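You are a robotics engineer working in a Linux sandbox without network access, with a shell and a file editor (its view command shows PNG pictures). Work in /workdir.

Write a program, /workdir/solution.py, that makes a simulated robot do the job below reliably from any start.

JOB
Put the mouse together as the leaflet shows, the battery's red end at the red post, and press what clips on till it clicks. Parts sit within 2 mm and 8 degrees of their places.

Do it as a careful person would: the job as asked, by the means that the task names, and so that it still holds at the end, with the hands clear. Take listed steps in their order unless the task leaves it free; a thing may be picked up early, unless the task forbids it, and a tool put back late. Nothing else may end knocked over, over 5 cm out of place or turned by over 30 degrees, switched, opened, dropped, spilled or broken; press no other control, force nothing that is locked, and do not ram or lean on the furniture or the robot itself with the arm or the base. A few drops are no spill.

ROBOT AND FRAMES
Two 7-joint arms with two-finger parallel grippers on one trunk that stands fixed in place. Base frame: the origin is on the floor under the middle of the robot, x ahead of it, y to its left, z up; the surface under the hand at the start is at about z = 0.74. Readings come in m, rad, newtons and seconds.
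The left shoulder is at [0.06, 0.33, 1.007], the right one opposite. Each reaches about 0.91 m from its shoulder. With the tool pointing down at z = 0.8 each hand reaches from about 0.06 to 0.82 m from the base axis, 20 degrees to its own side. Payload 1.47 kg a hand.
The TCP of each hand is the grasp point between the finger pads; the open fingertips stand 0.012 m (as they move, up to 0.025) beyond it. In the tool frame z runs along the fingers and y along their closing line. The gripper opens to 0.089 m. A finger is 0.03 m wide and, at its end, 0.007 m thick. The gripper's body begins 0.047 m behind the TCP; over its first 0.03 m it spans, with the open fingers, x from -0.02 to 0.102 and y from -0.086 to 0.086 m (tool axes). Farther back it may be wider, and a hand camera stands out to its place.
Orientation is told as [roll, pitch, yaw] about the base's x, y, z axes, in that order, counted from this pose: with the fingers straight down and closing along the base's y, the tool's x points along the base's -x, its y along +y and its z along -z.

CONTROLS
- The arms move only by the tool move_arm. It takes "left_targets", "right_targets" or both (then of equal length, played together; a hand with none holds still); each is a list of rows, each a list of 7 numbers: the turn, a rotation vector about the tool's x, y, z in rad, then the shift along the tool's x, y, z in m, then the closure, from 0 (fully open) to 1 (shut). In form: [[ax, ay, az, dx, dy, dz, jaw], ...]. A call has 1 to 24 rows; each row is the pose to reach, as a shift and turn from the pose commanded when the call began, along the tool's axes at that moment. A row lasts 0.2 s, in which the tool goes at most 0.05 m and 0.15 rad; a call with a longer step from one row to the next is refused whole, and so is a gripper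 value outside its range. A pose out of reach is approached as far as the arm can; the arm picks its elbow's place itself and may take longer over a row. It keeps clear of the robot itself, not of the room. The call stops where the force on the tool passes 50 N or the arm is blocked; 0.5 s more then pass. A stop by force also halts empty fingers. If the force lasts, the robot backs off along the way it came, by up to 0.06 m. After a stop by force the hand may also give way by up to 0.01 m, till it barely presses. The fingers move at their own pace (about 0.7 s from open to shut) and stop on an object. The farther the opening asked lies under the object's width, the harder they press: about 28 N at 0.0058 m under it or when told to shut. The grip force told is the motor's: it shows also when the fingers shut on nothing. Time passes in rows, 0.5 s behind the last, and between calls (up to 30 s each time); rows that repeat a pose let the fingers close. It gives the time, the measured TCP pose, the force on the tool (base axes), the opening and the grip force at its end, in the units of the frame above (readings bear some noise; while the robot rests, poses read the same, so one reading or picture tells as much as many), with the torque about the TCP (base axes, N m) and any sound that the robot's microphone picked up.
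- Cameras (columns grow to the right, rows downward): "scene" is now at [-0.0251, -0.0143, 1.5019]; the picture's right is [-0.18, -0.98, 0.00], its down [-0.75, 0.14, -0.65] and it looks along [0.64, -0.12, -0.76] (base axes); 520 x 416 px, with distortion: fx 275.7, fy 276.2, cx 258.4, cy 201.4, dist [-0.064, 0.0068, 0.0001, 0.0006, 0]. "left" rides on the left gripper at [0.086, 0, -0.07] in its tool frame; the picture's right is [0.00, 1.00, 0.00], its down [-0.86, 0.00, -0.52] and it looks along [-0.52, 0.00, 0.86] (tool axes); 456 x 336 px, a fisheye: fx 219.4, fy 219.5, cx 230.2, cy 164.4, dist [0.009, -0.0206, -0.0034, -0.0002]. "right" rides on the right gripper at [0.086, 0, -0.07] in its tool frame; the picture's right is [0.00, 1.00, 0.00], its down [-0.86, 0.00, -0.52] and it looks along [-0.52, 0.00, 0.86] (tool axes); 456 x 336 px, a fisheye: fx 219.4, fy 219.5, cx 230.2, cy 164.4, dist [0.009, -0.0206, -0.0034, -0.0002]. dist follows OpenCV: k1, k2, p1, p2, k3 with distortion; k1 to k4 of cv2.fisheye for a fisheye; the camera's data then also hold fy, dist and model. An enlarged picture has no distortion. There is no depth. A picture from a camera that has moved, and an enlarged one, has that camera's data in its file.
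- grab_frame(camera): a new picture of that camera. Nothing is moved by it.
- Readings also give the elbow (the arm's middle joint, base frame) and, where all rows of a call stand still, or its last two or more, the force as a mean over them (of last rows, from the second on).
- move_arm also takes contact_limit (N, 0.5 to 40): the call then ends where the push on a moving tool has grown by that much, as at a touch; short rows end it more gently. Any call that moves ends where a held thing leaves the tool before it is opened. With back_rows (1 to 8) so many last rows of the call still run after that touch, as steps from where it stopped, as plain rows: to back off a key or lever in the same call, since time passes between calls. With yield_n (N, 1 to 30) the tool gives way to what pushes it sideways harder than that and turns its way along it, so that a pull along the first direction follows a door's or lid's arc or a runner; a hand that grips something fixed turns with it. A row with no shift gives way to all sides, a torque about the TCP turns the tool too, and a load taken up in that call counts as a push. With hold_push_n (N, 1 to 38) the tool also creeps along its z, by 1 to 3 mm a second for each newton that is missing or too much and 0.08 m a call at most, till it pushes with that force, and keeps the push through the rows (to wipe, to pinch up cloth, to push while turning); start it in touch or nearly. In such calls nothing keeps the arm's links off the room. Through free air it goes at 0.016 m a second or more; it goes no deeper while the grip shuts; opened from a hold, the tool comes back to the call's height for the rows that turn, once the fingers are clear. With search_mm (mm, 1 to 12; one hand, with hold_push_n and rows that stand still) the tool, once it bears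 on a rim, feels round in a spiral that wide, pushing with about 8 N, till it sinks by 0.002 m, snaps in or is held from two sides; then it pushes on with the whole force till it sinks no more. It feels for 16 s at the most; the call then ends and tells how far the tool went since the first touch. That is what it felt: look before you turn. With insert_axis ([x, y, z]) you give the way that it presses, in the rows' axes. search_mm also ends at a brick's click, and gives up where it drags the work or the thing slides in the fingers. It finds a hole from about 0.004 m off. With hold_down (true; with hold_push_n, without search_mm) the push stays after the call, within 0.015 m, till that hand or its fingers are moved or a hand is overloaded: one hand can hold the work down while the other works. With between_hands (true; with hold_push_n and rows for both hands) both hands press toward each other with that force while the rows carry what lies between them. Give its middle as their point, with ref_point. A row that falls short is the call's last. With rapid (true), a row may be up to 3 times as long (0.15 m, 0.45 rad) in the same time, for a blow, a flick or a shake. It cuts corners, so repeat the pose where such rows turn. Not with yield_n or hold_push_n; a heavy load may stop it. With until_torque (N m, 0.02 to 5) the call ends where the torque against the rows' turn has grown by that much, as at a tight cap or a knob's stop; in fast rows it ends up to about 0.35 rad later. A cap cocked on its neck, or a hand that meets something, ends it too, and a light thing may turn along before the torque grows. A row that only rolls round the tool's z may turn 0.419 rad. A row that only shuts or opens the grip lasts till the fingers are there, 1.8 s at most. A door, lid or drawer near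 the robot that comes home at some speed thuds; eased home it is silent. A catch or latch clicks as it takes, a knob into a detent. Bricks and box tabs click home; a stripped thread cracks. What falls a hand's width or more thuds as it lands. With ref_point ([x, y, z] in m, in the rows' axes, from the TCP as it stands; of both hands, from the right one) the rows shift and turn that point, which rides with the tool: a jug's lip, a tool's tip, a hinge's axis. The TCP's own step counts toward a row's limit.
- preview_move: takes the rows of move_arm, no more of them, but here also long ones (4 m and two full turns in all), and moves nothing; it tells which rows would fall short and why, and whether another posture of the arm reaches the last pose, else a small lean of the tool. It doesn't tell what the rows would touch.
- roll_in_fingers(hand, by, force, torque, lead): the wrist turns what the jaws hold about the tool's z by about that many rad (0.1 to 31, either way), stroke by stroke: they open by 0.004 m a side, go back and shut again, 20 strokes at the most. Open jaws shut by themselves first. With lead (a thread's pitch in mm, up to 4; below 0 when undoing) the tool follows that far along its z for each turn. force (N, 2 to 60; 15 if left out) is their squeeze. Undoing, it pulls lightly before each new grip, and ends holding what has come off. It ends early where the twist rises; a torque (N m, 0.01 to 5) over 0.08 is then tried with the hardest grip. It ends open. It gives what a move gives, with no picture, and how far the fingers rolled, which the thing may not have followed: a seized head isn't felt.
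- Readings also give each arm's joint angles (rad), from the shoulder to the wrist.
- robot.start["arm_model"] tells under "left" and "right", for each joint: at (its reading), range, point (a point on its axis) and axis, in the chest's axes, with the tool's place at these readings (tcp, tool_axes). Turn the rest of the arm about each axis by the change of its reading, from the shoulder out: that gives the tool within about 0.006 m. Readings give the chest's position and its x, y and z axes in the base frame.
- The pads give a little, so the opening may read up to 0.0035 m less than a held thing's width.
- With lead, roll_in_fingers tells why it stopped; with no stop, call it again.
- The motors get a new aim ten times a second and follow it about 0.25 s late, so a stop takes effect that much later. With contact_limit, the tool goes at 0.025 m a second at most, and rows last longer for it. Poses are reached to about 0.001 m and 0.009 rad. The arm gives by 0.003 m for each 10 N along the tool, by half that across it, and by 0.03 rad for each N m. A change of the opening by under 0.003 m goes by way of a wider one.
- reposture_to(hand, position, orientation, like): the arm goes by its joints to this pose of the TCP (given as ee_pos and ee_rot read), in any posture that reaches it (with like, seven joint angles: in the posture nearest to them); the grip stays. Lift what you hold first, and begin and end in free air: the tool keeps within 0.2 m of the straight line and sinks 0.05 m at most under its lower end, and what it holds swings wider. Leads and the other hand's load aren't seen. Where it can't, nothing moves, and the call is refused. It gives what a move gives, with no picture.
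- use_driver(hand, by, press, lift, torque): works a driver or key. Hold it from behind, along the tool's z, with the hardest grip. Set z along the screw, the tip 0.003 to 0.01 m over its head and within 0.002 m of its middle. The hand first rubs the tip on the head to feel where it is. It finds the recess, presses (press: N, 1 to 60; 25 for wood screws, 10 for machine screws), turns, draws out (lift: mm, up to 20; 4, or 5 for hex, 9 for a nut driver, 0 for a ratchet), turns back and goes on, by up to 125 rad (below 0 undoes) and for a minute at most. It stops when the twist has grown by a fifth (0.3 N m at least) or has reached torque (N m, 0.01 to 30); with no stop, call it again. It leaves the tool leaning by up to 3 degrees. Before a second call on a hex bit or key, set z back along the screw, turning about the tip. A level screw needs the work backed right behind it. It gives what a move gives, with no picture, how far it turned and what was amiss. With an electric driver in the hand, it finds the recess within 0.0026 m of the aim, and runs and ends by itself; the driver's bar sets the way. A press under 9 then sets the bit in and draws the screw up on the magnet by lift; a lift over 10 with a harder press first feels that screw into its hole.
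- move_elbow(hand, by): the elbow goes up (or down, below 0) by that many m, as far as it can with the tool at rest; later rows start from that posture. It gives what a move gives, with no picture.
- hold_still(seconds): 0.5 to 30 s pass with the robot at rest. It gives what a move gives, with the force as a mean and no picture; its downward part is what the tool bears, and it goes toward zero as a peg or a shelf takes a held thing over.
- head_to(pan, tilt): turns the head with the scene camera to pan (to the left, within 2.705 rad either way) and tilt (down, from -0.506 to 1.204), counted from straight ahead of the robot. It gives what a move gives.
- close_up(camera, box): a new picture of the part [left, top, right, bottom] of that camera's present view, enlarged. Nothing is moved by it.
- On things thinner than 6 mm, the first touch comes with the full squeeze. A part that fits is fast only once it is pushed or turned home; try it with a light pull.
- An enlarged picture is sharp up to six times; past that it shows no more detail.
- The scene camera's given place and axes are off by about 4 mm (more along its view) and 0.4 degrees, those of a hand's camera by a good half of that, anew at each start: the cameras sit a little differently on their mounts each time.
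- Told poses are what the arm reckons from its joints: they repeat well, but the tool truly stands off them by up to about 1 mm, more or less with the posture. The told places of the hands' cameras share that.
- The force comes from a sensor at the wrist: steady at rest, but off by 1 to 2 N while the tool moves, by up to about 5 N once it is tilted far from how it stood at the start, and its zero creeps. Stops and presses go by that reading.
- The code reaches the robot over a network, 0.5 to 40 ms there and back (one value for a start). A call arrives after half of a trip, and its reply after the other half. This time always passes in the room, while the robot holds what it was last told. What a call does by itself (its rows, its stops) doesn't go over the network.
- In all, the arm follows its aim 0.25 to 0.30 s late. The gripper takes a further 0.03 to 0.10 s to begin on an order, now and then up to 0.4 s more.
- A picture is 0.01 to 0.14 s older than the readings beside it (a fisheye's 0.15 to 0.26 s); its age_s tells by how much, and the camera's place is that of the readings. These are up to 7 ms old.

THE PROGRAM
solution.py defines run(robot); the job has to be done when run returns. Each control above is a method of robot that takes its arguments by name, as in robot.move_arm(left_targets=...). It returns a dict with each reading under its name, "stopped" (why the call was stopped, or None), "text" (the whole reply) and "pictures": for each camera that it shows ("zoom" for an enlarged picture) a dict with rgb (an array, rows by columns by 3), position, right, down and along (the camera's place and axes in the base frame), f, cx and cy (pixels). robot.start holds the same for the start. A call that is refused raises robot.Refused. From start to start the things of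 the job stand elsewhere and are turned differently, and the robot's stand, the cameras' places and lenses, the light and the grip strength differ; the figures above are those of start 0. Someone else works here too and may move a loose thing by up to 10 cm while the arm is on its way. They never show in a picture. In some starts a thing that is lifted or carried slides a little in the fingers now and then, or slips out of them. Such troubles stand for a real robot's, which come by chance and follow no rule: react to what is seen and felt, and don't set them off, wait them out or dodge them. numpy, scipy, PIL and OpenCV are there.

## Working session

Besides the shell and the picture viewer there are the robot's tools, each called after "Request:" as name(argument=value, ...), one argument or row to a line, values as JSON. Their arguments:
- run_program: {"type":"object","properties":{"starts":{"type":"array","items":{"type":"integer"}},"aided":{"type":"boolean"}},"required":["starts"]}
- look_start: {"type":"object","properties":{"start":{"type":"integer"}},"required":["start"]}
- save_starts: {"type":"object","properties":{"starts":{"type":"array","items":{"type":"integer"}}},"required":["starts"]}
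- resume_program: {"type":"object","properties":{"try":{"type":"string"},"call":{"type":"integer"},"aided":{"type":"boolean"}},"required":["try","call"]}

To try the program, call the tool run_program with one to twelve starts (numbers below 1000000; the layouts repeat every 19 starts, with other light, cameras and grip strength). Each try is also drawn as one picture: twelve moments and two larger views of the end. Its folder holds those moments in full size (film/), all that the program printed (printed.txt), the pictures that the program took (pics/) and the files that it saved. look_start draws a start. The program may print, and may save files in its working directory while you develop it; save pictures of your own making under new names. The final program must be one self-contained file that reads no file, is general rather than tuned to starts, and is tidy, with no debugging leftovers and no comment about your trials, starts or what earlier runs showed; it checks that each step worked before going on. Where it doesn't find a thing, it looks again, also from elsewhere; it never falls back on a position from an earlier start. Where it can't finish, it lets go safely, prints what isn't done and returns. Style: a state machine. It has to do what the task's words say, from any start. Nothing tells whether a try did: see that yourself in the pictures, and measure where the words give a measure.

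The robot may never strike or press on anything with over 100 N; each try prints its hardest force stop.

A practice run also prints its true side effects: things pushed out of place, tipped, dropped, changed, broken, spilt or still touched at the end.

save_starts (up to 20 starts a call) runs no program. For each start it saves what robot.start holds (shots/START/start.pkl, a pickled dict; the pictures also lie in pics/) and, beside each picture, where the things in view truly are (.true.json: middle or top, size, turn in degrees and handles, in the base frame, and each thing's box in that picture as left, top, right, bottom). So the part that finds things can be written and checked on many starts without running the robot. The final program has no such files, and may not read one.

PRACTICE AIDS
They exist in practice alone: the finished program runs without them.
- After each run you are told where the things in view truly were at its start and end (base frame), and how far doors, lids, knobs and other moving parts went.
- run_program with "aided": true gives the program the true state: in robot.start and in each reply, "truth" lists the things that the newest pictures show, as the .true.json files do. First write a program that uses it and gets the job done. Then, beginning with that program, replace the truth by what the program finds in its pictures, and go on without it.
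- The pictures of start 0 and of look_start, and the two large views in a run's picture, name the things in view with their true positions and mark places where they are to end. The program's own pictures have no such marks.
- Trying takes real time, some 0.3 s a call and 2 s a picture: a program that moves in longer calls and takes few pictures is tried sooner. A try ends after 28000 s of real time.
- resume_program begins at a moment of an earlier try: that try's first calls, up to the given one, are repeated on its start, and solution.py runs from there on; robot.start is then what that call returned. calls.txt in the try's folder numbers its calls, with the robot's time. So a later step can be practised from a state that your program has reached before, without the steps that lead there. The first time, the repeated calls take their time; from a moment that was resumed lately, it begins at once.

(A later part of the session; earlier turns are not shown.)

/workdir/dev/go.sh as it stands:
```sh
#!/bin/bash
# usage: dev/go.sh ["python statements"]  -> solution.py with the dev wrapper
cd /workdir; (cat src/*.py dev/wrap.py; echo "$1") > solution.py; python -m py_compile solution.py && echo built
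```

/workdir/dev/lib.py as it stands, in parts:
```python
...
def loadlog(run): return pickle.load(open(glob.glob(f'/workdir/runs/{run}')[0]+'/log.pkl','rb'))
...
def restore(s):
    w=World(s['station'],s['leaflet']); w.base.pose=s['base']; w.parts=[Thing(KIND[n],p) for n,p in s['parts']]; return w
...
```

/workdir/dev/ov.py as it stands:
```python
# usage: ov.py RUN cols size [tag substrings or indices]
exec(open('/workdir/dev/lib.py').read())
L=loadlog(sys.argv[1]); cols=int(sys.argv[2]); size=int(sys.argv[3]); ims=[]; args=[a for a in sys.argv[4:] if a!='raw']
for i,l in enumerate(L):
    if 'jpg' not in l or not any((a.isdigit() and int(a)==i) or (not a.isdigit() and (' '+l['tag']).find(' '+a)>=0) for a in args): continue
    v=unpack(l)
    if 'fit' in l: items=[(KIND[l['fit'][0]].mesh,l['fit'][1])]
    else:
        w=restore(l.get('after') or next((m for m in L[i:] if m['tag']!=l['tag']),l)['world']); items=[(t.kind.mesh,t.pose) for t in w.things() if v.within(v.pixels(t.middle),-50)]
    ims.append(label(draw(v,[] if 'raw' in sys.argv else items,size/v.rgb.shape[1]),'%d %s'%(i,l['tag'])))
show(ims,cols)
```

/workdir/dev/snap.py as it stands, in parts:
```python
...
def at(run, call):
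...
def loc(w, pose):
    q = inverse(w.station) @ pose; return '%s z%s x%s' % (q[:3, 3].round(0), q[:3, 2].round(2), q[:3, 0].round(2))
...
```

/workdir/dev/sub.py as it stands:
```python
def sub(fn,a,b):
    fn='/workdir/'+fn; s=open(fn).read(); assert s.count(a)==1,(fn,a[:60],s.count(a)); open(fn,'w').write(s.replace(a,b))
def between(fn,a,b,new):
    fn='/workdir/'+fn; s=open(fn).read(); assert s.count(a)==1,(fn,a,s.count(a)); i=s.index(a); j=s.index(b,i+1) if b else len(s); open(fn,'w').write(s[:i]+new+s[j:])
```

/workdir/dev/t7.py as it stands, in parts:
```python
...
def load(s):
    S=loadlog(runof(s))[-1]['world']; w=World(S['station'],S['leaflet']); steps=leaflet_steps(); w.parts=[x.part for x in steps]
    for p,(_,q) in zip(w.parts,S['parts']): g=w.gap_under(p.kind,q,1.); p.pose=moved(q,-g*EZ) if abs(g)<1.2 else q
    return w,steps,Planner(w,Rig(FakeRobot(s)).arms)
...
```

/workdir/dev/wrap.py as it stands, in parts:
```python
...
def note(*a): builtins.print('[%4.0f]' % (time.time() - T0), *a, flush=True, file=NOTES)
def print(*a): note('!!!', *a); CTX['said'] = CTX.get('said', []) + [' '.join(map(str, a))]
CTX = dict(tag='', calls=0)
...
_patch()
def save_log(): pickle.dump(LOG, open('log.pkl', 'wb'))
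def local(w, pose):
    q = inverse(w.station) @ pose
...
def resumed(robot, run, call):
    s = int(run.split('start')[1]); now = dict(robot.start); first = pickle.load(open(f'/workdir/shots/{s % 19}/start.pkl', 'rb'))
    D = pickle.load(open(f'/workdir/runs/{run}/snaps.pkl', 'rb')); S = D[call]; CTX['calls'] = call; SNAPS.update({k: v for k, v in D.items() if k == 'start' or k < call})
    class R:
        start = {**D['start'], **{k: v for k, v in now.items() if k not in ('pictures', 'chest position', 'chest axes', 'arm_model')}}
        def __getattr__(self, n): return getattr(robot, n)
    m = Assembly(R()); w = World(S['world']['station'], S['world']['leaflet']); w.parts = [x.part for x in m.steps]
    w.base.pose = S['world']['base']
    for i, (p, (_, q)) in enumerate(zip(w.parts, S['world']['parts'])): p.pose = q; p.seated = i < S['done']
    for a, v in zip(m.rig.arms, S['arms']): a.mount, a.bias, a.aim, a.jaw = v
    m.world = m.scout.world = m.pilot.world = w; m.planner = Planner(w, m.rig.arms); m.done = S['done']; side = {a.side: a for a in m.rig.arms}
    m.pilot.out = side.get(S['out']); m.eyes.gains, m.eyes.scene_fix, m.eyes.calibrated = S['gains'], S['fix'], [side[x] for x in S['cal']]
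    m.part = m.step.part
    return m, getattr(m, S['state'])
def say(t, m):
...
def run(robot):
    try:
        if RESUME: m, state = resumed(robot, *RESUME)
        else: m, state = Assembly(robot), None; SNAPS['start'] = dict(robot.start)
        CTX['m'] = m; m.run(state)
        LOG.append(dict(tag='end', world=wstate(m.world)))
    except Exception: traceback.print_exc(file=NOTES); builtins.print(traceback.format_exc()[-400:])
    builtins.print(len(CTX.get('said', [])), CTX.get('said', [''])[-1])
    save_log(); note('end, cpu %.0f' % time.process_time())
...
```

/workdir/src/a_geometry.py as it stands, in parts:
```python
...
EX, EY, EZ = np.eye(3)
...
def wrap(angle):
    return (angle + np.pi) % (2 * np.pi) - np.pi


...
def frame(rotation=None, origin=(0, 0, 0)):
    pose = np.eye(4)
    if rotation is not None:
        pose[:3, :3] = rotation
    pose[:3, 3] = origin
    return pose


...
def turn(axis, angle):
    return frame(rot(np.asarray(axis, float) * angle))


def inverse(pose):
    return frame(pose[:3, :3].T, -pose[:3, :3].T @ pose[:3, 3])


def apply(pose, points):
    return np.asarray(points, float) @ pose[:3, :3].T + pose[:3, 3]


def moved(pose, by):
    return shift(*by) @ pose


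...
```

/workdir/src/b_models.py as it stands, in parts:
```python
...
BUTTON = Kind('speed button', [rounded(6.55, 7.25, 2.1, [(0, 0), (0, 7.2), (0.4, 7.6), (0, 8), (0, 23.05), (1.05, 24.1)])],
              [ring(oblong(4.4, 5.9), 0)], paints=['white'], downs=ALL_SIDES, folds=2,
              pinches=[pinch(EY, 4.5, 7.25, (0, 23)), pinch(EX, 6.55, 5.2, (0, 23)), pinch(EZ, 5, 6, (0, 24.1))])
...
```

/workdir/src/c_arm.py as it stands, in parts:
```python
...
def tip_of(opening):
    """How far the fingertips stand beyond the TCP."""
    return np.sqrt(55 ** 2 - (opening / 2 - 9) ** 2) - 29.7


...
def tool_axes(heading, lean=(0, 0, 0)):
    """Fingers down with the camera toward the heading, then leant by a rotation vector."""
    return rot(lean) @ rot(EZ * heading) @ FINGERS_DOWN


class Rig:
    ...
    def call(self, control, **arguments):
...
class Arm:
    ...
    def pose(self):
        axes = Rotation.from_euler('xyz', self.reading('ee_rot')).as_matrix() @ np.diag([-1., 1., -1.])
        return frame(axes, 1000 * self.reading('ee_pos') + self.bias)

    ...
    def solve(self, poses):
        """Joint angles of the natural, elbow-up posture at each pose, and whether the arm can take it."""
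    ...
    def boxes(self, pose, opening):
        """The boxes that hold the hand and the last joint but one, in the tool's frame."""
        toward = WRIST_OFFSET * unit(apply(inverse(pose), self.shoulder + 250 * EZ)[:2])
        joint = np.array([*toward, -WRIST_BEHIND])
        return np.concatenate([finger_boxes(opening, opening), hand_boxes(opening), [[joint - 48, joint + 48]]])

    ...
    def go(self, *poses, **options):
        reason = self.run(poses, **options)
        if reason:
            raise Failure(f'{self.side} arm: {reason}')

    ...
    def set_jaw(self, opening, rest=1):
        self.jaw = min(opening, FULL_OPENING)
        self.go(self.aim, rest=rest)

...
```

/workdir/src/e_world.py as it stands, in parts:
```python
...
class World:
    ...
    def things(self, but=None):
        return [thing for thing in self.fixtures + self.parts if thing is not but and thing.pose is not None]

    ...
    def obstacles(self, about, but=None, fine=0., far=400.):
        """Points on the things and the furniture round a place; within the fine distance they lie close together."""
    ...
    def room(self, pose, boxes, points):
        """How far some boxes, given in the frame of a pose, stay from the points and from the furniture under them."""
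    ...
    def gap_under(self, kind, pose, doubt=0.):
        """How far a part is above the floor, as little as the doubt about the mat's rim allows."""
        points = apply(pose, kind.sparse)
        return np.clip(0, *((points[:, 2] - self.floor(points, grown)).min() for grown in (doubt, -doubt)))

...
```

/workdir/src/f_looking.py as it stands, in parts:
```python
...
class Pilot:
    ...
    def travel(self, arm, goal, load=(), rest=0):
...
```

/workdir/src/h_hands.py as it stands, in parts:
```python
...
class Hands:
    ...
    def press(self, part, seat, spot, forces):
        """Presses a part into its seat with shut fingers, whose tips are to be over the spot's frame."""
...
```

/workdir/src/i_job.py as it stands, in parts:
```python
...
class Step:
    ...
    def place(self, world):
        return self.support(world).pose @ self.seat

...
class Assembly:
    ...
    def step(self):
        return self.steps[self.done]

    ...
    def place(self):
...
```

```bash
cd /workdir && sed -i '1c __name__="x"; exec(open("/workdir/dev/t7.py").read())' /tmp/b.py && python /tmp/b.py
```

```text
0 0 w49.4 -2.7(-40) -1.1(-40) -0.1(-30)  0.3(-30)  0.8(-20)
14 0 w53.1 -0.0(  0)  0.7(  0)  0.8(-10)  0.8(  0)  0.8(  0)
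18 0 w53.6  0.2( 20)  1.1( 10)  1.3( 20)  1.6( 30)  2.3( 20)
21 0 w53.8  0.3( 10)  0.5( 20)  1.5( 20)  1.9( 40)  2.9( 40)
24 0 w53.8 -0.9( 20)  0.1( 20)  1.1( 40)  2.1( 40)  2.1( 40)
27 0 w53.7 -1.9( 40) -0.9( 40)  0.1( 40)  1.1( 40)  1.6(-30)
21 4 w53.7  0.4( 10)  0.7( 30)  1.7( 30)  1.7( 40)  2.7( 40)
18 4 w53.6  0.3( 10)  0.6(  0)  1.5( 40)  1.5( 40)  2.5( 40)
21 -4 w54.2  0.2( 10)  0.5( 30)  1.5( 30)  1.5( 30)  2.5( 30)
```

```bash
cd /workdir && cat > /tmp/c.py <<'EOF'
__name__="x"; exec(open("/workdir/dev/t7.py").read())
for s in range(19):
    w,steps,pl=load(s); out=[]
    for k in (10,11,12):
        p=steps[k].part; q=inverse(w.station)@p.pose; d=-q[2,:3]*[1,-1 if k==11 else 1,1]; c=apply(inverse(w.station),p.middle)
        out.append('(%4.0f %4.0f) d%s'%(c[0],c[1],np.round(d,1)))
    print(s,*out)
EOF
python /tmp/c.py; for s in 8 11; do grep -E "plan|located pink|shove" runs/026_start$s/notes.txt | awk '/located pink/{f=1} f' | head -8 | cut -c8-110; done
```

```text
0 ( 133 -115) d[-0.1 -1.  -0.2] ( -34  -84) d[-0.1 -1.  -0.2] ( 241 -103) d[ 0.  0. -1.]
1 (  45 -121) d[-0.1 -1.  -0.2] ( -10 -185) d[-0.2 -1.  -0.2] ( 116 -103) d[ 0. -0. -1.]
2 (  33   89) d[-0.1 -1.  -0.2] ( 156  -45) d[-0.1 -1.  -0.2] ( 225   77) d[ 0. -0. -1.]
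3 (  80 -114) d[-0.1 -1.  -0.2] ( -76  106) d[-0.  -1.  -0.2] ( 252   92) d[ 0.  0. -1.]
4 ( 263  -51) d[-0.1 -1.  -0.2] (  88    5) d[-0.1 -1.  -0.2] (-137 -199) d[ 0.1  0.1 -1. ]
5 (  -2  -87) d[-0.1 -1.  -0.2] ( 189   66) d[-0.1 -1.  -0.2] ( 259  -87) d[ 0. -0. -1.]
6 ( 295   72) d[-0.1 -1.  -0. ] ( 214  -74) d[-0.1 -1.  -0.1] ( 162 -146) d[-0. -0. -1.]
7 (   5 -123) d[-0.1 -1.  -0.2] ( 252  -23) d[-0.1 -1.  -0.2] ( -51 -120) d[ 0.  0. -1.]
8 (-127  126) d[-0.4 -0.9 -0.2] ( -29  -90) d[-0.1 -1.  -0.1] ( -53 -187) d[ 0.2  0.1 -1. ]
9 (  57 -194) d[ 0.2 -1.  -0.1] ( 215 -178) d[-0.4 -0.9 -0.2] (  55  -87) d[ 0. -0. -1.]
10 (  60  -90) d[-0.1 -1.  -0.2] ( 282  -63) d[-0.1 -1.  -0.2] ( 257   48) d[ 0.  0. -1.]
11 ( 206  -71) d[-0.1 -1.  -0.2] (  27  129) d[0.3 0.7 0.7] (  45 -142) d[-0. -0. -1.]
12 ( 106  -50) d[-0.1 -1.  -0.2] (  15 -156) d[-0.1 -1.  -0.2] ( 232  -89) d[ 0.  0. -1.]
13 ( 266 -131) d[-0.1 -1.  -0.2] (  -5  106) d[-0.3 -0.8 -0.5] (  19 -143) d[ 0.  0. -1.]
14 ( 112 -189) d[ 0.2 -1.  -0.2] ( 254  107) d[ 0.1 -0.6 -0.8] (  12 -186) d[-0.3 -0.  -1. ]
15 ( 251  -95) d[-0.1 -1.  -0.2] ( 211   44) d[-0.1 -0.6 -0.8] ( -23  -94) d[ 0.  0. -1.]
16 ( -55 -118) d[-0.1 -1.  -0.2] ( -45  141) d[-0.1 -1.  -0.2] ( 245   37) d[ 0. -0. -1.]
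17 ( 265  -46) d[-0.1 -1.  -0.2] (  54 -142) d[-0.1 -1.  -0.2] ( 126   -2) d[ 0.  0. -1.]
18 ( -95   29) d[-0.1 -1.  -0.2] ( 206 -121) d[-0.1 -1.  -0.2] ( 103 -176) d[ 0.1 -0.2 -1. ]
  located pink cover {2: 2.9} [-102.62  136.68  -26.58] e[  78.4  -20.6 -131.7] gap 0.00
  plan r>mat[ 0.  -0.7  0.7] c30.5 w52.5 lean 31/29 gaps [3.0, 3.0] lift 0
  located pink cover {2: 4.3} [  57.68 -100.73   34.92] e[-123.7   12.9  -94.9] gap 0.00
  plan r>mat[-0.  -0.7  0.7] c31.1 w52.5 lean 57/45 gaps [3.0, 3.0] lift 0
  located pink cover {2: 2.7} [  43.37 -137.79   35.59] e[-135.2   14.8  -28.2] gap 0.00
  plan r>mat[-0.  -0.7  0.7] c31.3 w52.5 lean 47/45 gaps [3.0, 3.0] lift 0
  located pink cover {2: 3.3} [  42.67 -143.99   34.84] e[-123.7   12.8  -16. ] gap 0.00
  plan l>mat[-0.  -0.7  0.7] c31.9 w7.2 lean 38/65 gaps [3.0, 3.0] lift 0
  located pink cover {2: 3.5} [175.21 -55.2  -12.55] e[81.1 -4.  -4.5] gap 0.00
  plan l>rim[-0.1 -0.4 -0.9] c21.6 w50.5 lean 61/9 gaps [3.0, 0.7] lift 0
  located pink cover {2: 3.4} [ 159.24 -183.07  -11.73] e[23.5 -7.4 89.7] gap 0.00
  plan r>SEAT c10.0 w52.5 lean 25/0 gaps [1.4, 1.4] lift 5
  located pink cover {2: 2.7} [ 143.16 -180.74  -12.55] e[81.1 -4.  68.6] gap 0.00
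  plan l>rim[-0.1 -0.4 -0.9] c24.3 w50.5 lean 1/54 gaps [0.7, 1.4] lift 0
  located pink cover {2: 3.3} [ 179.32 -189.08   35.58] e[-135.6   14.8   88.3] gap 0.00
  plan r>mat[ 0.  -0.7  0.7] c31.5 w52.5 lean 46/45 gaps [3.0, 3.0] lift 0
```

```bash
cd /workdir && awk '/=== step 12/{f=1} f' runs/026_start1/notes.txt | cut -c8-170 | tail -22; echo; awk '/=== step 12/{f=1} f' runs/026_start18/notes.txt | cut -c8-170 | tail -12; echo; awk '/=== step 12/{f=1} f' runs/026_start10/notes.txt | cut -c8-170 | head -16
```

```text
  located palm shell {2: 2.8} [  92.37 -113.22    0.  ] e[   0.    0. -157.] gap 0.00
  plan r>SEAT c4.7 w58.0 lean 0/0 gaps [3.0, 2.0] lift 0
    sight 12 take palm shell score 2.2 shift [-0.17  0.07  0.14] turn [-0.01  0.02  0.  ] open 64.0
      free  488 miss [-0.34  0.02 -0.71] F [0.2 0.3 0.4] 4.0 floor 2.5
    sight 12 carry palm shell score 2.7 shift [ 0.23  0.04 -0.49] turn [-0.11  1.01  0.2 ] open 57.6
    sight 12 carry base score -0.1 shift [ 0.4  -0.25 -0.06] turn [ 0.   -0.   -0.12] open 57.6
      touch 499 miss [ 0.25  0.51 12.28] F [0.5 0.3 1.2] 4.0 floor 17.5 finger 1.7 grey cover [  8.7 -27.4  18. ] box1
      touch 500 miss [ 0.63 -0.06 12.38] F [0.3 0.5 1.3] 5.0 floor 17.8 finger 1.7 grey cover [  8.7 -27.4  18. ] box1
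      touch 501 miss [ 0.72 -0.52 12.28] F [0.4 0.5 1.7] 6.0 floor 17.6 finger 1.7 grey cover [  8.7 -27.4  18. ] box1
      touch 502 miss [ 0.79 -0.99 12.28] F [0.8 0.6 0.9] 7.0 floor 17.6 finger 1.6 grey cover [  8.7 -27.4  18. ] box1
      touch 503 miss [ 0.89 -1.38 12.28] F [0.6 0.3 1.3] 7.0 floor 17.6 finger 1.6 grey cover [  8.7 -27.4  18. ] box1
      touch 504 miss [ 1.04 -1.86 12.28] F [0.6 0.4 1.4] 7.0 floor 17.6 finger 1.6 grey cover [  8.7 -27.4  18. ] box1
      touch 505 miss [ 1.09 -2.43 11.98] F [0.4 0.1 0.4] 7.0 floor 17.2 finger 1.7 grey cover [  8.7 -27.4  18. ] box1
    sight 12 carry palm shell score 2.9 shift [0.25 0.   0.24] turn [-0.04 -1.    0.05] open 57.6
    sight 12 carry base score 0.6 shift [ 0.09 -0.08 -0.06] turn [ 0.    0.   -0.13] open 57.6
   call 511 heard 'snap'
      touch 511 miss [ 0.39 -0.35  2.49] F [0.  0.9 1.3] 4.0 floor 8.0 finger 1.3 grey cover [  8.7 -28.7   8.1] box1
      touch 512 miss [ 0.59 -0.71  2.49] F [-0.1  0.8  1. ] 5.0 floor 8.0 finger 1.3 grey cover [  8.7 -28.7   9. ] box1
  inspected {2: 2.7} [0.37 0.18 1.33] [-0.67 -1.6   0.23]
=== step 13  call 520
!!! The mouse is put together.
end, cpu 154

   call 611 heard 'snap'
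      free  611 miss [-0.   -0.1   3.98] F [-2.61 -4.3   6.2 ] 10.0 floor 8.2 finger 2.4 pink cover [ 8.8 29.2  9. ] box3
   call 612 heard 'pop'
  inspected {2: 2.9} [-0.89  0.45  1.46] [-1.28  0.42 -1.83]
      touch 622 miss [-0.06  0.16  1.63] F [-0.4 -0.6  1.2] 4.0 floor 37.5
   call 623 heard 'snap'
      free  623 miss [0.14 0.26 2.83] F [-0.5  0.4  3.8] 8.0 floor 37.4
   call 624 heard 'pop'
  inspected {2: 3.0} [-0.69  0.08 -0.22] [ 0.08  0.08 -1.27]
=== step 13  call 630
!!! The mouse is put together.
end, cpu 223

=== step 12 palm shell call 687
  located palm shell {2: 3.1} [281.21  56.99   0.5 ] e[-0.8  0.7 20.8] gap 0.00
  plan r>SEAT c5.0 w58.0 lean 1/0 gaps [3.0, 2.0] lift 0
    sight 12 take palm shell score 2.1 shift [-0.12 -0.2  -0.07] turn [ 0.01 -0.   -0.14] open 63.6
      free  696 miss [-0.33 -0.26 -0.33] F [-0.  -0.1  0.3] 4.0 floor 2.4
    sight 12 carry palm shell score 2.8 shift [-0.18 -0.06 -0.31] turn [ 0.01 -0.07 -0.06] open 57.6
    sight 12 carry base score 0.1 shift [ 0.19 -0.06 -0.07] turn [ 0.   -0.    0.06] open 57.6
      touch 705 miss [-0.01  0.11 12.06] F [-0.1  0.2  1.1] 4.0 floor 16.9
      touch 706 miss [ 0.12 -0.54 12.06] F [-0.1 -0.2  1.4] 5.0 floor 17.0
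      touch 707 miss [ 0.38 -0.46 12.26] F [ 0.2 -0.1  1.4] 6.0 floor 17.2
      touch 708 miss [ 0.77 -0.82 12.26] F [-0.1 -0.2  1.3] 7.0 floor 17.2
      touch 709 miss [ 0.93 -1.35 12.26] F [-0.2 -0.5  1.6] 7.0 floor 17.2
      touch 710 miss [ 1.26 -1.73 12.26] F [-0.4 -0.2  1. ] 7.0 floor 17.2
      touch 711 miss [ 1.47 -2.02 12.06] F [ 0.1 -0.4  1.9] 7.0 floor 17.0
    sight 12 carry palm shell score 2.8 shift [ 0.27 -0.01  0.36] turn [-0.04 -1.14  0.04] open 57.6
    sight 12 carry base score 0.9 shift [-0.02 -0.07 -0.02] turn [-0.   -0.   -0.04] open 57.6
```

```bash
cd /workdir && grep -h "heard" runs/02[2-6]*/notes.txt | sed 's/.*heard//' | sort | uniq -c; grep -B2 -H "'pop'" runs/02[2-6]*/notes.txt | cut -c6-150 | head -40; sed -n 611,613p runs/026_start18/calls.txt | cut -c1-300; awk '/=== step 12/{f=1} f' runs/026_start18/notes.txt | cut -c8-150 | tail -22 | head -11
```

```text
      2  'pop'
     62  'snap'
026_start18/notes.txt-[1594]    call 611 heard 'snap'
026_start18/notes.txt-[1594]       free  611 miss [-0.   -0.1   3.98] F [-2.61 -4.3   6.2 ] 10.0 floor 8.2 finger 2.4 pink cover [ 8.8 29.2  9. ]
026_start18/notes.txt:[1597]    call 612 heard 'pop'

026_start18/notes.txt-[1618]    call 623 heard 'snap'
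026_start18/notes.txt-[1618]       free  623 miss [0.14 0.26 2.83] F [-0.5  0.4  3.8] 8.0 floor 37.4
026_start18/notes.txt:[1620]    call 624 heard 'pop'
611 1367.3 s move_arm
612 1369.4 s move_arm
613 1370.6 s move_arm
  plan l>SEAT c6.3 w58.0 lean 12/0 gaps [3.0, 3.0] lift 0
    sight 12 take palm shell score 4.5 shift [-0.12  0.12  0.06] turn [ 0.    0.01 -0.14] open 64.4
      free  596 miss [ 0.16 -0.44 -0.09] F [ 0.2 -0.6  0. ] 4.0 floor 2.2
    sight 12 carry palm shell score 3.6 shift [0.07 0.03 0.11] turn [-0.2  -0.08 -0.27] open 57.5
    sight 12 carry base score 2.4 shift [ 0.42 -0.19  0.15] turn [-0.02  0.   -0.56] open 57.5
      touch 605 miss [ 0.31 -0.38  8.18] F [-0.1 -0.9 -0.2] 4.0 floor 15.1
      touch 607 miss [ 0.41 -1.08  7.68] F [-1.01 -3.7   0.  ] 5.0 floor 14.7 finger 3.0 pink cover [ 8.8 28.6 15. ] box3
      touch 608 miss [ 0.58 -0.51  5.18] F [-0.11 -2.9  -0.2 ] 6.0 floor 12.0 finger 2.6 pink cover [ 8.8 28.9 12.6] box3
      touch 609 miss [ 0.38 -0.21  3.98] F [-1.  -1.9 -0.3] 7.0 floor 11.0 finger 2.7 pink cover [ 8.8 29.  12. ] box3
      free  610 miss [-0.   -0.1   2.88] F [-1.91 -2.9   4.8 ] 6.0 floor 8.4 finger 2.4 pink cover [ 8.8 29.2  9. ] box3
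   call 611 heard 'snap'
```

```bash
cd /workdir && python - <<'EOF'
exec(open('/workdir/dev/lib.py').read())
L=loadlog('026_start18'); 
l=[l for l in L if l.get('truth')][-1]; print(l['truth'][0] if isinstance(l['truth'],list) else l['truth'])
print([t.get('name') for t in l['truth']])
print([(i,l['tag']) for i,l in enumerate(L) if l['tag'].startswith('12')])
EOF
python dev/ov.py 026_start18 3 400 "12 carry" "12 check"
```

```text
{'name': 'blue receiver', 'centre': [0.681, -0.019, 0.763], 'size': [0.014, 0.006, 0.017], 'yaw': -89.0, 'tilt': 0, 'foot_top_z': [0.755, 0.772]}
['blue receiver', 'brass weight', 'yellow lens', 'mouse circuit board', 'grey scroll wheel', 'mouse battery', 'red microswitch', 'white speed button', 'pink button cover', 'grey button cover', 'pink palm shell', 'black mouse base', 'green project board', 'mouse leaflet', 'green t-shirt', 'yellow basket']
[(136, '12 locate'), (137, '12 locate'), (138, '12 take'), (139, '12 carry'), (140, '12 carry'), (141, '12 check'), (142, '12 check'), (143, '12 check'), (144, '12 check')]
```

View /workdir/pics/m.png

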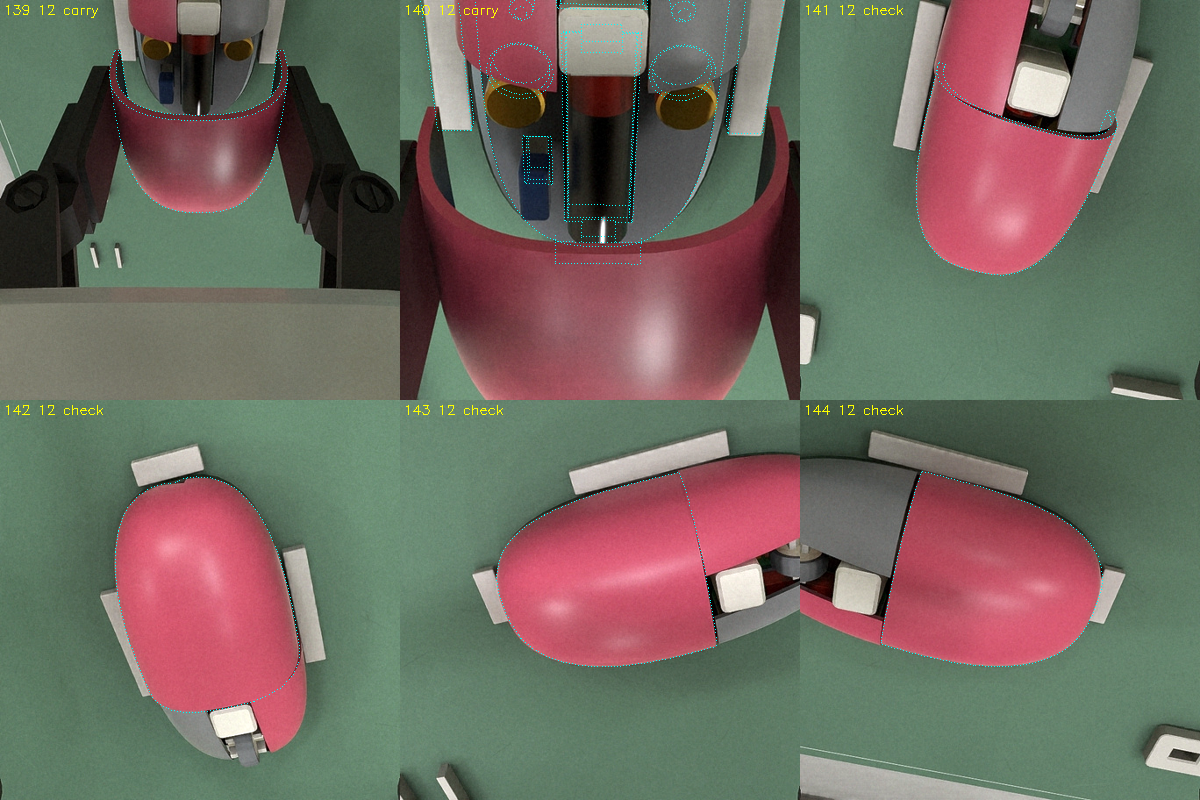

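```bash
cd /workdir && python - <<'EOF'
exec(open('/workdir/dev/sub.py').read())
sub('dev/wrap.py',"CTX['m'] = m; m.run(state)","CTX['m'] = m; CTX['do'](m) if 'do' in CTX else m.run(state)")
sub('dev/wrap.py',"    m.part = m.step.part\n    return m, getattr","    m.part = m.steps[min(m.done, 12)].part\n    return m, getattr")
sub('dev/wrap.py',"def save_log():\n    pickle","""def truth(m, *names):
    T = m.rig.call('grab_frame', camera='scene').get('truth') or []
    note('   truth', *['%s %s y%s t%s' % (t['name'].split()[-1][:4], t['centre'], t['yaw'], t['tilt']) for t in T if any(n in t['name'] for n in names)])
def save_log():
    pickle""")
EOF
cat > /tmp/x.py <<'EOF'
RESUME=('026_start18',630)
def do(m):
    w=m.world; arm=m.pilot.out; truth(m,'palm','base','cover')
    goal=w.base.pose@frame(tool_axes(0),(-10,0,6+tip_of(58))); 
    if not arm.solve([goal])[1][0]: goal=goal@turn(EZ,np.pi)
    arm.jaw=66; m.pilot.travel(arm,moved(goal,45*EZ)); arm.go(goal,stride=8,rest=2); arm.set_jaw(52,rest=3); note('open',arm.opening, arm.force)
    arm.go(moved(goal,8*EZ),stride=2,rest=4); note(arm.force); truth(m,'palm','base','cover')
CTX['do']=do
EOF
dev/go.sh "$(cat /tmp/x.py)"
```

```text
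built
```

Request:
resume_program(
  try="026_start18",
  call=630,
  aided=true,
)

```text
start 18: the program ran to its end; ended at 1413 s after 6 calls; force stops 0; side effects: ms shell is still touched; picture: runs/027_start18/film.png
truly, at the start (base frame, m): blue receiver middle [0.562, -0.094, 0.759], turned -86.0 degrees; brass weight middle [0.659, -0.133, 0.759], turned 107.0 degrees; yellow lens middle [0.67, -0.205, 0.758], turned -33.0 degrees; mouse circuit board middle [0.572, 0.082, 0.767], turned -90.0 degrees; mouse battery middle [0.667, 0.201, 0.758], turned -54.0 degrees; white speed button middle [0.803, 0.036, 0.747], turned 92.0 degrees; pink button cover middle [0.695, 0.047, 0.761], turned -46.0 degrees; grey button cover middle [0.546, -0.254, 0.761], turned 129.0 degrees; pink palm shell middle [0.491, -0.151, 0.764], turned -68.0 degrees; green project board middle [0.637, -0.048, 0.753], turned -90.0 degrees; black mouse base middle [0.667, -0.048, 0.761], turned -90.0 degrees; blue t-shirt middle [0.569, 0.414, 0.773], its own corners (two of the hem, then the upper outer ends) [[0.689, 0.377, 0.746], [0.576, 0.476, 0.746], [0.557, 0.45, 0.745], [0.613, 0.339, 0.745]], the middle of its top edge [0.505, 0.438, 0.749], 20% lying open; cream basket middle [0.582, 0.42, 0.77], turned -90.0 degrees; green t-shirt middle [0.57, -0.522, 0.773], its own corners (two of the hem, then the upper outer ends) [[0.689, -0.559, 0.746], [0.577, -0.46, 0.746], [0.557, -0.486, 0.745], [0.613, -0.597, 0.745]], the middle of its top edge [0.505, -0.498, 0.749], 20% lying open
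truly, at the end (base frame, m): blue receiver middle [0.681, -0.019, 0.771], turned -89.0 degrees; brass weight middle [0.685, -0.043, 0.771], turned 102.0 degrees; yellow lens middle [0.668, -0.066, 0.769], turned 90.0 degrees; mouse circuit board middle [0.668, -0.078, 0.776], turned -89.0 degrees; grey scroll wheel middle [0.668, -0.087, 0.78], turned -90.0 degrees; mouse battery middle [0.667, -0.027, 0.771], turned -90.0 degrees; red microswitch middle [0.681, -0.082, 0.774], turned 89.0 degrees; white speed button middle [0.668, -0.066, 0.781], turned 90.0 degrees; pink button cover middle [0.686, -0.081, 0.778], turned -89.0 degrees; grey button cover middle [0.649, -0.081, 0.778], turned -90.0 degrees; pink palm shell middle [0.667, -0.022, 0.78], turned -91.0 degrees; black mouse base middle [0.668, -0.048, 0.768], turned -90.0 degrees; green project board middle [0.637, -0.048, 0.753], turned -90.0 degrees; mouse leaflet middle [0.92, -0.039, 0.873], turned -92.0 degrees; green t-shirt middle [0.57, -0.522, 0.773], its own corners (two of the hem, then the upper outer ends) [[0.689, -0.559, 0.746], [0.577, -0.46, 0.746], [0.557, -0.486, 0.745], [0.613, -0.597, 0.745]], the middle of its top edge [0.505, -0.498, 0.749], 20% lying open; yellow basket middle [0.582, -0.516, 0.77], turned -90.0 degrees
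0
```

```bash
cd /workdir && cat runs/027_start18/notes.txt | cut -c1-260; cat > /tmp/x.py <<'EOF'
RESUME=('026_start18',630)
def do(m):
    w=m.world; truth(m,'palm','base','cover')
    for k in (10,11,12,9):
        s=m.steps[k]; note('press',k); m.hands.press(s.part,s.place(w),w.base.pose@s.spot,(4,8,14))
    truth(m,'palm','base','cover')
CTX['do']=do
EOF
dev/go.sh "$(cat /tmp/x.py)"
```

```text
[ 775]    truth cove [0.686, -0.081, 0.771] y-89.0 t0 cove [0.649, -0.081, 0.771] y-90.0 t0 shel [0.667, -0.022, 0.772] y-91.0 t0 base [0.667, -0.048, 0.761] y-89.0 t0
[ 787] open 58.0 [-0.3  0.  -0.1]
[ 790]    call 635 heard 'snap'
[ 790] [-0.5  0.2 -1.2]
[ 790]    truth cove [0.686, -0.081, 0.778] y-89.0 t1 cove [0.649, -0.081, 0.778] y-90.0 t1 shel [0.667, -0.022, 0.78] y-91.0 t1 base [0.668, -0.048, 0.768] y-90.0 t1
[ 790] end, cpu 1
built
```

Request:
resume_program(
  try="026_start18",
  call=630,
  aided=true,
)

```text
start 18: the program ran to its end; ended at 1456 s after 31 calls; force stops 0; side effects: none; picture: runs/028_start18/film.png
truly, at the start (base frame, m): blue receiver middle [0.562, -0.094, 0.759], turned -86.0 degrees; brass weight middle [0.659, -0.133, 0.759], turned 107.0 degrees; yellow lens middle [0.67, -0.205, 0.758], turned -33.0 degrees; mouse circuit board middle [0.572, 0.082, 0.767], turned -90.0 degrees; mouse battery middle [0.667, 0.201, 0.758], turned -54.0 degrees; white speed button middle [0.803, 0.036, 0.747], turned 92.0 degrees; pink button cover middle [0.695, 0.047, 0.761], turned -46.0 degrees; grey button cover middle [0.546, -0.254, 0.761], turned 129.0 degrees; pink palm shell middle [0.491, -0.151, 0.764], turned -68.0 degrees; green project board middle [0.637, -0.048, 0.753], turned -90.0 degrees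; black mouse base middle [0.667, -0.048, 0.761], turned -90.0 degrees; blue t-shirt middle [0.569, 0.414, 0.773], its own corners (two of the hem, then the upper outer ends) [[0.689, 0.377, 0.746], [0.576, 0.476, 0.746], [0.557, 0.45, 0.745], [0.613, 0.339, 0.745]], the middle of its top edge [0.505, 0.438, 0.749], 20% lying open; cream basket middle [0.582, 0.42, 0.77], turned -90.0 degrees; green t-shirt middle [0.57, -0.522, 0.773], its own corners (two of the hem, then the upper outer ends) [[0.689, -0.559, 0.746], [0.577, -0.46, 0.746], [0.557, -0.486, 0.745], [0.613, -0.597, 0.745]], the middle of its top edge [0.505, -0.498, 0.749], 20% lying open
truly, at the end (base frame, m): mouse circuit board middle [0.668, -0.077, 0.768], turned -90.0 degrees; grey scroll wheel middle [0.668, -0.087, 0.773], turned -90.0 degrees; red microswitch middle [0.681, -0.081, 0.766], turned 89.0 degrees; white speed button middle [0.668, -0.065, 0.774], turned 90.0 degrees; pink button cover middle [0.686, -0.08, 0.771], turned -90.0 degrees; grey button cover middle [0.649, -0.081, 0.771], turned -90.0 degrees; pink palm shell middle [0.667, -0.021, 0.772], turned -91.0 degrees; black mouse base middle [0.668, -0.048, 0.761], turned -90.0 degrees; green project board middle [0.637, -0.048, 0.753], turned -90.0 degrees; mouse leaflet middle [0.92, -0.039, 0.873], turned -92.0 degrees; blue t-shirt middle [0.569, 0.414, 0.773], its own corners (two of the hem, then the upper outer ends) [[0.689, 0.377, 0.746], [0.576, 0.476, 0.746], [0.557, 0.45, 0.745], [0.613, 0.339, 0.745]], the middle of its top edge [0.505, 0.438, 0.749], 20% lying open; cream basket middle [0.582, 0.42, 0.77], turned -90.0 degrees
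0
```

```bash
cd /workdir && cat runs/028_start18/notes.txt | cut -c1-260
```

```text
[   1]    truth cove [0.686, -0.081, 0.771] y-89.0 t0 cove [0.649, -0.081, 0.771] y-90.0 t0 shel [0.667, -0.022, 0.772] y-91.0 t0 base [0.667, -0.048, 0.761] y-89.0 t0
[   1] press 10
[   9]       free  637 miss [-0.68  0.11  1.61] F [ 0.5 -0.6  2.9] 4.0 floor 31.8 finger -0.8 pink cover [16.3 14.3 32.7] box1
[  11]       free  638 miss [-0.78  0.41  2.51] F [ 1.  -1.2  5. ] 8.0 floor 31.5 finger -1.0 pink cover [16.8 14.4 32.5] box1
[  12]       free  639 miss [-0.78  0.51  4.21] F [ 0.8 -1.5  6.4] 14.0 floor 31.4 finger -1.0 pink cover [16.8 14.4 32.5] box1
[  14] press 11
[  17]       free  644 miss [-0.21  0.01  1.51] F [0.6 0.1 2.7] 4.0 floor 31.8 finger -1.1 grey cover [ 16.4 -12.9  32.9] box1
[  19]       free  645 miss [-0.31  0.11  2.31] F [ 0.7 -0.8  4. ] 8.0 floor 31.4 finger -1.3 grey cover [ 16.4 -12.9  32.9] box1
[  21]       free  646 miss [-0.61  0.51  3.71] F [ 1.9 -2.8  7.1] 14.0 floor 31.0 finger -1.7 grey cover [ 16.4 -12.9  32.9] box1
[  23] press 12
[  26]    call 651 heard 'snap'
[  26]       free  651 miss [0.11 0.45 1.67] F [0.8 0.1 2.3] 4.0 floor 37.5
[  28] press 9
[  33]       touch 656 miss [ 0.01 -0.02  4.24] F [0.6 0.1 1.2] 4.0 floor 37.2 finger 1.4 grey cover [ 9.2 -7.4 35.9] box1
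[  36]       touch 657 miss [-0.49  0.28  5.54] F [ 1.1 -0.3  1.5] 8.0 floor 37.3 finger 1.6 pink cover [ 9.   8.1 35.9] box0
[  40]       free  658 miss [-0.39  0.48  6.74] F [ 1.6 -2.6  9.8] 14.0 floor 36.7 finger 0.9 pink cover [ 9.   8.1 35.9] box0
[  43]    truth cove [0.686, -0.08, 0.771] y-90.0 t0 cove [0.649, -0.081, 0.771] y-90.0 t0 shel [0.667, -0.021, 0.772] y-91.0 t0 base [0.668, -0.048, 0.761] y-90.0 t0
[  43] end, cpu 2
```

```bash
cd /workdir
for d in runs/026_start*; do echo -n "${d##*start}: "; awk '/=== step/{s=$0; sub(/.*=== step /,"",s); sub(/ .*/,"",s)} /heard/{printf "%s%s ", s, ($0~/pop/?"P":"")} END{print ""}' $d/notes.txt; done; awk '/=== step 9/{f=1} f' runs/026_start16/notes.txt | cut -c8-150 | head -22;  awk '/=== step 12/{f=1} f' runs/026_start10/notes.txt | cut -c8-150 | sed -n 17,30p
```

```text
1: 1 6 7 9 10 11 12 
10: 1 6 7 9 10 11 12 
11: 1 6 7 9 
13: 1 6 7 9 
14: 1 
16: 1 6 7 9 10 11 12 
18: 1 6 7 9 10 11 12 12P 12 12P 
3: 1 6 7 9 10 11 12 
5: 1 6 7 9 10 11 
7: 1 6 7 9 10 11 12 
8: 1 6 7 9 
9: 
=== step 9 speed button call 335
  located speed button {2: 1.6} [-138.87 -177.32   -4.43] e[ 47.8  90.  -59. ] gap 0.02
  plan r>mat[-0.  0. -1.] c10.6 w14.5 lean 50/40 gaps [3.0, 3.0] lift 0
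    sight 9 take speed button score 4.3 shift [-1.01 -0.22  0.08] turn [-0.03  0.01  0.58] open 20.9
      touch 349 miss [-0.21 -0.72  0.94] F [-0.1 -0.8  1.1] 4.0 floor 3.0
    sight 9 carry speed button score 2.4 shift [ 0.11  0.16 -0.12] turn [ 0.19 -0.47 -0.04] open 14.4
      touch 362 miss [-0.25  0.    2.72] F [-0.9 -0.5  1.4] 4.0 floor 4.0
      free  364 miss [-0.05  0.5   2.62] F [-0.8  0.1  4.4] 5.0 floor 3.9
      free  366 miss [0.16 0.45 2.52] F [-0.41 -1.3   4.8 ] 6.0 floor 3.8
      free  368 miss [-0.24  0.43  2.72] F [-0.2 -0.5  6.1] 7.0 floor 4.0
      free  370 miss [-0.22 -0.14  2.62] F [-0.11 -2.5   7.  ] 7.0 floor 3.9
      free  371 miss [-0.42  0.32  2.72] F [-0.21 -2.3   6.8 ] 7.0 floor 4.0
      free  372 miss [-0.52  0.68  2.72] F [-1.4  -0.29  6.2 ] 7.0 floor 4.0
    sight 9 carry speed button score 2.3 shift [0.2  0.04 0.04] turn [ 0.13  1.52 -0.09] open 14.4
      touch 378 miss [-0.05  0.05  2.77] F [-1.   -0.59  1.  ] 4.0 floor 3.6
      touch 380 miss [ 0.55 -0.25  2.57] F [-1.   -0.59  1.1 ] 5.0 floor 3.5
      touch 382 miss [0.06 0.3  2.87] F [-0.7 -0.3  1. ] 6.0 floor 3.7
      touch 384 miss [-0.04  0.37  2.87] F [-1.3  -0.59  1.4 ] 7.0 floor 3.7
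      touch 386 miss [-0.31  0.31  2.77] F [-1.1  -0.59  1.  ] 7.0 floor 3.6
      touch 388 miss [0.25 0.43 2.67] F [-0.9 -0.6  1.3] 7.0 floor 3.5
      free  390 miss [0.13 0.01 2.57] F [-0.51 -1.6   5.4 ] 7.0 floor 3.5
    sight 9 carry speed button score 2.0 shift [0.   0.03 0.02] turn [0.01 0.72 0.01] open 14.4
   call 717 heard 'snap'
      touch 717 miss [-0.79  0.44  8.05] F [-0.2 -0.2  1.1] 4.0 floor 12.5
      touch 719 miss [-0.59 -0.26  8.55] F [-3.  -0.5  0.4] 5.0 floor 13.0
      touch 720 miss [ 0.   -0.16  8.35] F [-3.2 -0.3  1. ] 6.0 floor 13.0
      touch 721 miss [0.3  0.09 8.45] F [-3.  -0.5  0.9] 7.0 floor 13.0
      touch 722 miss [0.89 0.18 8.25] F [-3.2 -0.7  1.9] 7.0 floor 12.9
      touch 723 miss [1.48 0.2  8.25] F [-3.  -0.1  1.5] 7.0 floor 12.9
      touch 724 miss [1.98 0.32 8.25] F [-2.6  0.   1.3] 7.0 floor 12.9
    sight 12 carry palm shell score -0.4 shift [ 0.28 -0.02  0.42] turn [ 0.07  2.99 -0.08] open 56.4
!!! carry: the palm shell does not sit in the fingers as it should
      touch 732 miss [-0.35  0.43 11.9 ] F [-0.7  0.2  1.2] 3.0 floor 13.0
  located palm shell {2: 2.7} [281.08  57.65   4.94] e[-0.  -0.  21.3] gap 4.94
  plan r>SEAT c4.9 w58.0 lean 0/0 gaps [3.0, 2.0] lift 0
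    sight 12 take palm shell score 2.5 shift [ 0.11 -0.12 -0.01] turn [ 0.    0.01 -0.19] open 64.0
```

```bash
cd /workdir && cat > /tmp/a.py <<'EOF'
exec(open('/workdir/dev/snap.py').read())
L=loadlog('026_start16'); i=[k for k,l in enumerate(L) if l['tag']=='9 carry'][0]; l=L[i]; m=at('026_start16',l['call']); w=restore(l['world'])
p=moved(l['tool'],-27.3*EZ); arm=m.rig.arms[1]; pts=w.obstacles(p[:3,3],None,200)
print(loc(w,p),[round(float(w.room(p,b[None],pts)),1) for b in arm.boxes(p,14.4)])
q=moved(l['fit'][1],-27.3*EZ); print(loc(w,q),w.gap_under(BUTTON,q))
print([(t.kind.name,apply(inverse(w.station),t.middle).round()) for t in w.things() if np.linalg.norm(t.middle-p[:3,3])<160])
EOF
python /tmp/a.py; grep -E "plan|!!!" runs/026_start16/notes.txt | awk '/w14/{f=1} f' | head -16 | cut -c8-100; grep -h -A8 -E "plan .>mat.* lean [0-9]+/(3[6-9]|4[01]) " runs/026*/notes.txt | grep -E "plan|touch|free" | cut -c8-90 | grep -A2 plan | head -30
```

```text
[  52. -115.   30.] z[-0.32 -0.56 -0.77] x[ 0.38  0.66 -0.64] [0.8, 0.8, 0.9, 0.9, 11.5, 11.5, 32.3, 32.3, 40.7, 40.7, 48.2, 42.6, 52.0, 87.1, 7.9, 37.1, 96.5, 167.8]
[  40. -135.   -0.] z[0.01 0.01 1.  ] x[ 0.5   0.87 -0.01] -0.26342006693982967
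[('base', array([-1.,  0., 10.])), ('receiver', array([-30.,  14.,  13.])), ('battery', array([-22.,  -0.,  11.])), ('weight', array([-6., 17., 13.])), ('weight', array([ -6., -17.,  13.])), ('lens', array([16.,  0., 11.])), ('circuit board', array([28.,  0., 17.])), ('microswitch', array([32., 13., 16.])), ('microswitch', array([ 32., -13.,  16.])), ('scroll wheel', array([38.,  0., 22.])), ('pink cover', array([ -53., -119.,   10.]))]
  plan r>mat[-0.  0. -1.] c10.6 w14.5 lean 50/40 gaps [3.0, 3.0] lift 0
!!! place: the speed button stays 1.9 mm above its place
  plan r>mat[-0.  0. -1.] c10.9 w14.5 lean 51/40 gaps [3.0, 3.0] lift 0
!!! place: the speed button stays 1.8 mm above its place
  plan r>mat[-0.  0. -1.] c10.6 w14.5 lean 50/40 gaps [3.0, 3.0] lift 0
!!! place: the speed button stays 2.0 mm above its place
  plan r>mat[-0.  0. -1.] c10.6 w14.5 lean 50/40 gaps [3.0, 3.0] lift 0
!!! place: the speed button stays 2.0 mm above its place
  plan r>mat[-0.  0. -1.] c10.6 w14.5 lean 50/40 gaps [3.0, 3.0] lift 0
!!! place: the speed button stays 1.7 mm above its place
  plan r>mat[-0.  0. -1.] c10.6 w14.5 lean 50/40 gaps [3.0, 3.0] lift 0
!!! place: the speed button stays 1.9 mm above its place
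  plan r>mat[-1. -0.  0.] c13.5 w14.5 lean 5/20 gaps [3.0, 3.0] lift 0
  plan l>SEAT c8.8 w14.5 lean 30/60 gaps [3.0, 3.0] lift 0
  plan r>rim[-0.1 -0.4 -0.9] c20.2 w50.5 lean 1/54 gaps [3.0, 1.4] lift 0
  plan r>SEAT c10.0 w52.5 lean 35/10 gaps [1.4, 1.0] lift 2
  plan r>mat[-0.  0. -1.] c10.6 w14.5 lean 50/40 gaps [3.0, 3.0] lift 0
      touch 349 miss [-0.21 -0.72  0.94] F [-0.1 -0.8  1.1] 4.0 floor 3.0
      touch 362 miss [-0.25  0.    2.72] F [-0.9 -0.5  1.4] 4.0 floor 4.0
--
  plan r>mat[-0.  0. -1.] c10.9 w14.5 lean 51/40 gaps [3.0, 3.0] lift 0
      touch 435 miss [-0.48 -0.73  1.28] F [-0.  -0.8  1.3] 4.0 floor 2.9
      touch 449 miss [1.72 0.09 2.66] F [-1.5  -0.09  0.9 ] 4.0 floor 5.2
--
  plan r>mat[-0.  0. -1.] c10.6 w14.5 lean 50/40 gaps [3.0, 3.0] lift 0
      free  513 miss [0.06 0.01 0.51] F [-0.9 -0.7  0.9] 4.0 floor 2.7
      touch 522 miss [-0.36  0.26  2.6 ] F [-1.5  -0.29  1.1 ] 4.0 floor 3.7
--
  plan r>mat[-0.  0. -1.] c10.6 w14.5 lean 50/40 gaps [3.0, 3.0] lift 0
      touch 594 miss [-0.87 -0.62  0.89] F [-1.4   0.01  0.7 ] 4.0 floor 3.1
      touch 608 miss [0.85 0.81 3.01] F [-1.9  -0.29  1.1 ] 4.0 floor 3.9
--
  plan r>mat[-0.  0. -1.] c10.6 w14.5 lean 50/40 gaps [3.0, 3.0] lift 0
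      free  675 miss [-1.14 -0.29  0.72] F [-2.11 -0.99  1.9 ] 4.0 floor 2.8
      touch 689 miss [-0.43  0.32  2.65] F [-2.4   0.21  0.6 ] 4.0 floor 3.4
--
  plan r>mat[-0.  0. -1.] c10.6 w14.5 lean 50/40 gaps [3.0, 3.0] lift 0
      free  761 miss [-1.09 -0.3   0.94] F [-1.8  -0.09  3.  ] 4.0 floor 2.9
      touch 775 miss [0.59 0.74 2.32] F [-1.8   0.81  1.8 ] 4.0 floor 3.5
--
  plan r>mat[-0.1  1.  -0.2] c28.9 w57.7 lean 40/40 gaps [3.0, 3.0] lift 0
      touch 968 miss [ 0.58 -0.23  0.03] F [-1.7   0.11  1.2 ] 4.0 floor 1.3
      free  969 miss [ 0.38 -0.13  1.13] F [-1.4   0.21  3.  ] 2.0 floor 1.2
--
  plan r>mat[-0.1  1.  -0.2] c26.0 w50.5 lean 38/39 gaps [3.0, 3.0] lift 0
      free  532 miss [-0.23  0.21  0.48] F [-0.3 -0.5 -0.9] 4.0 floor 2.3
```

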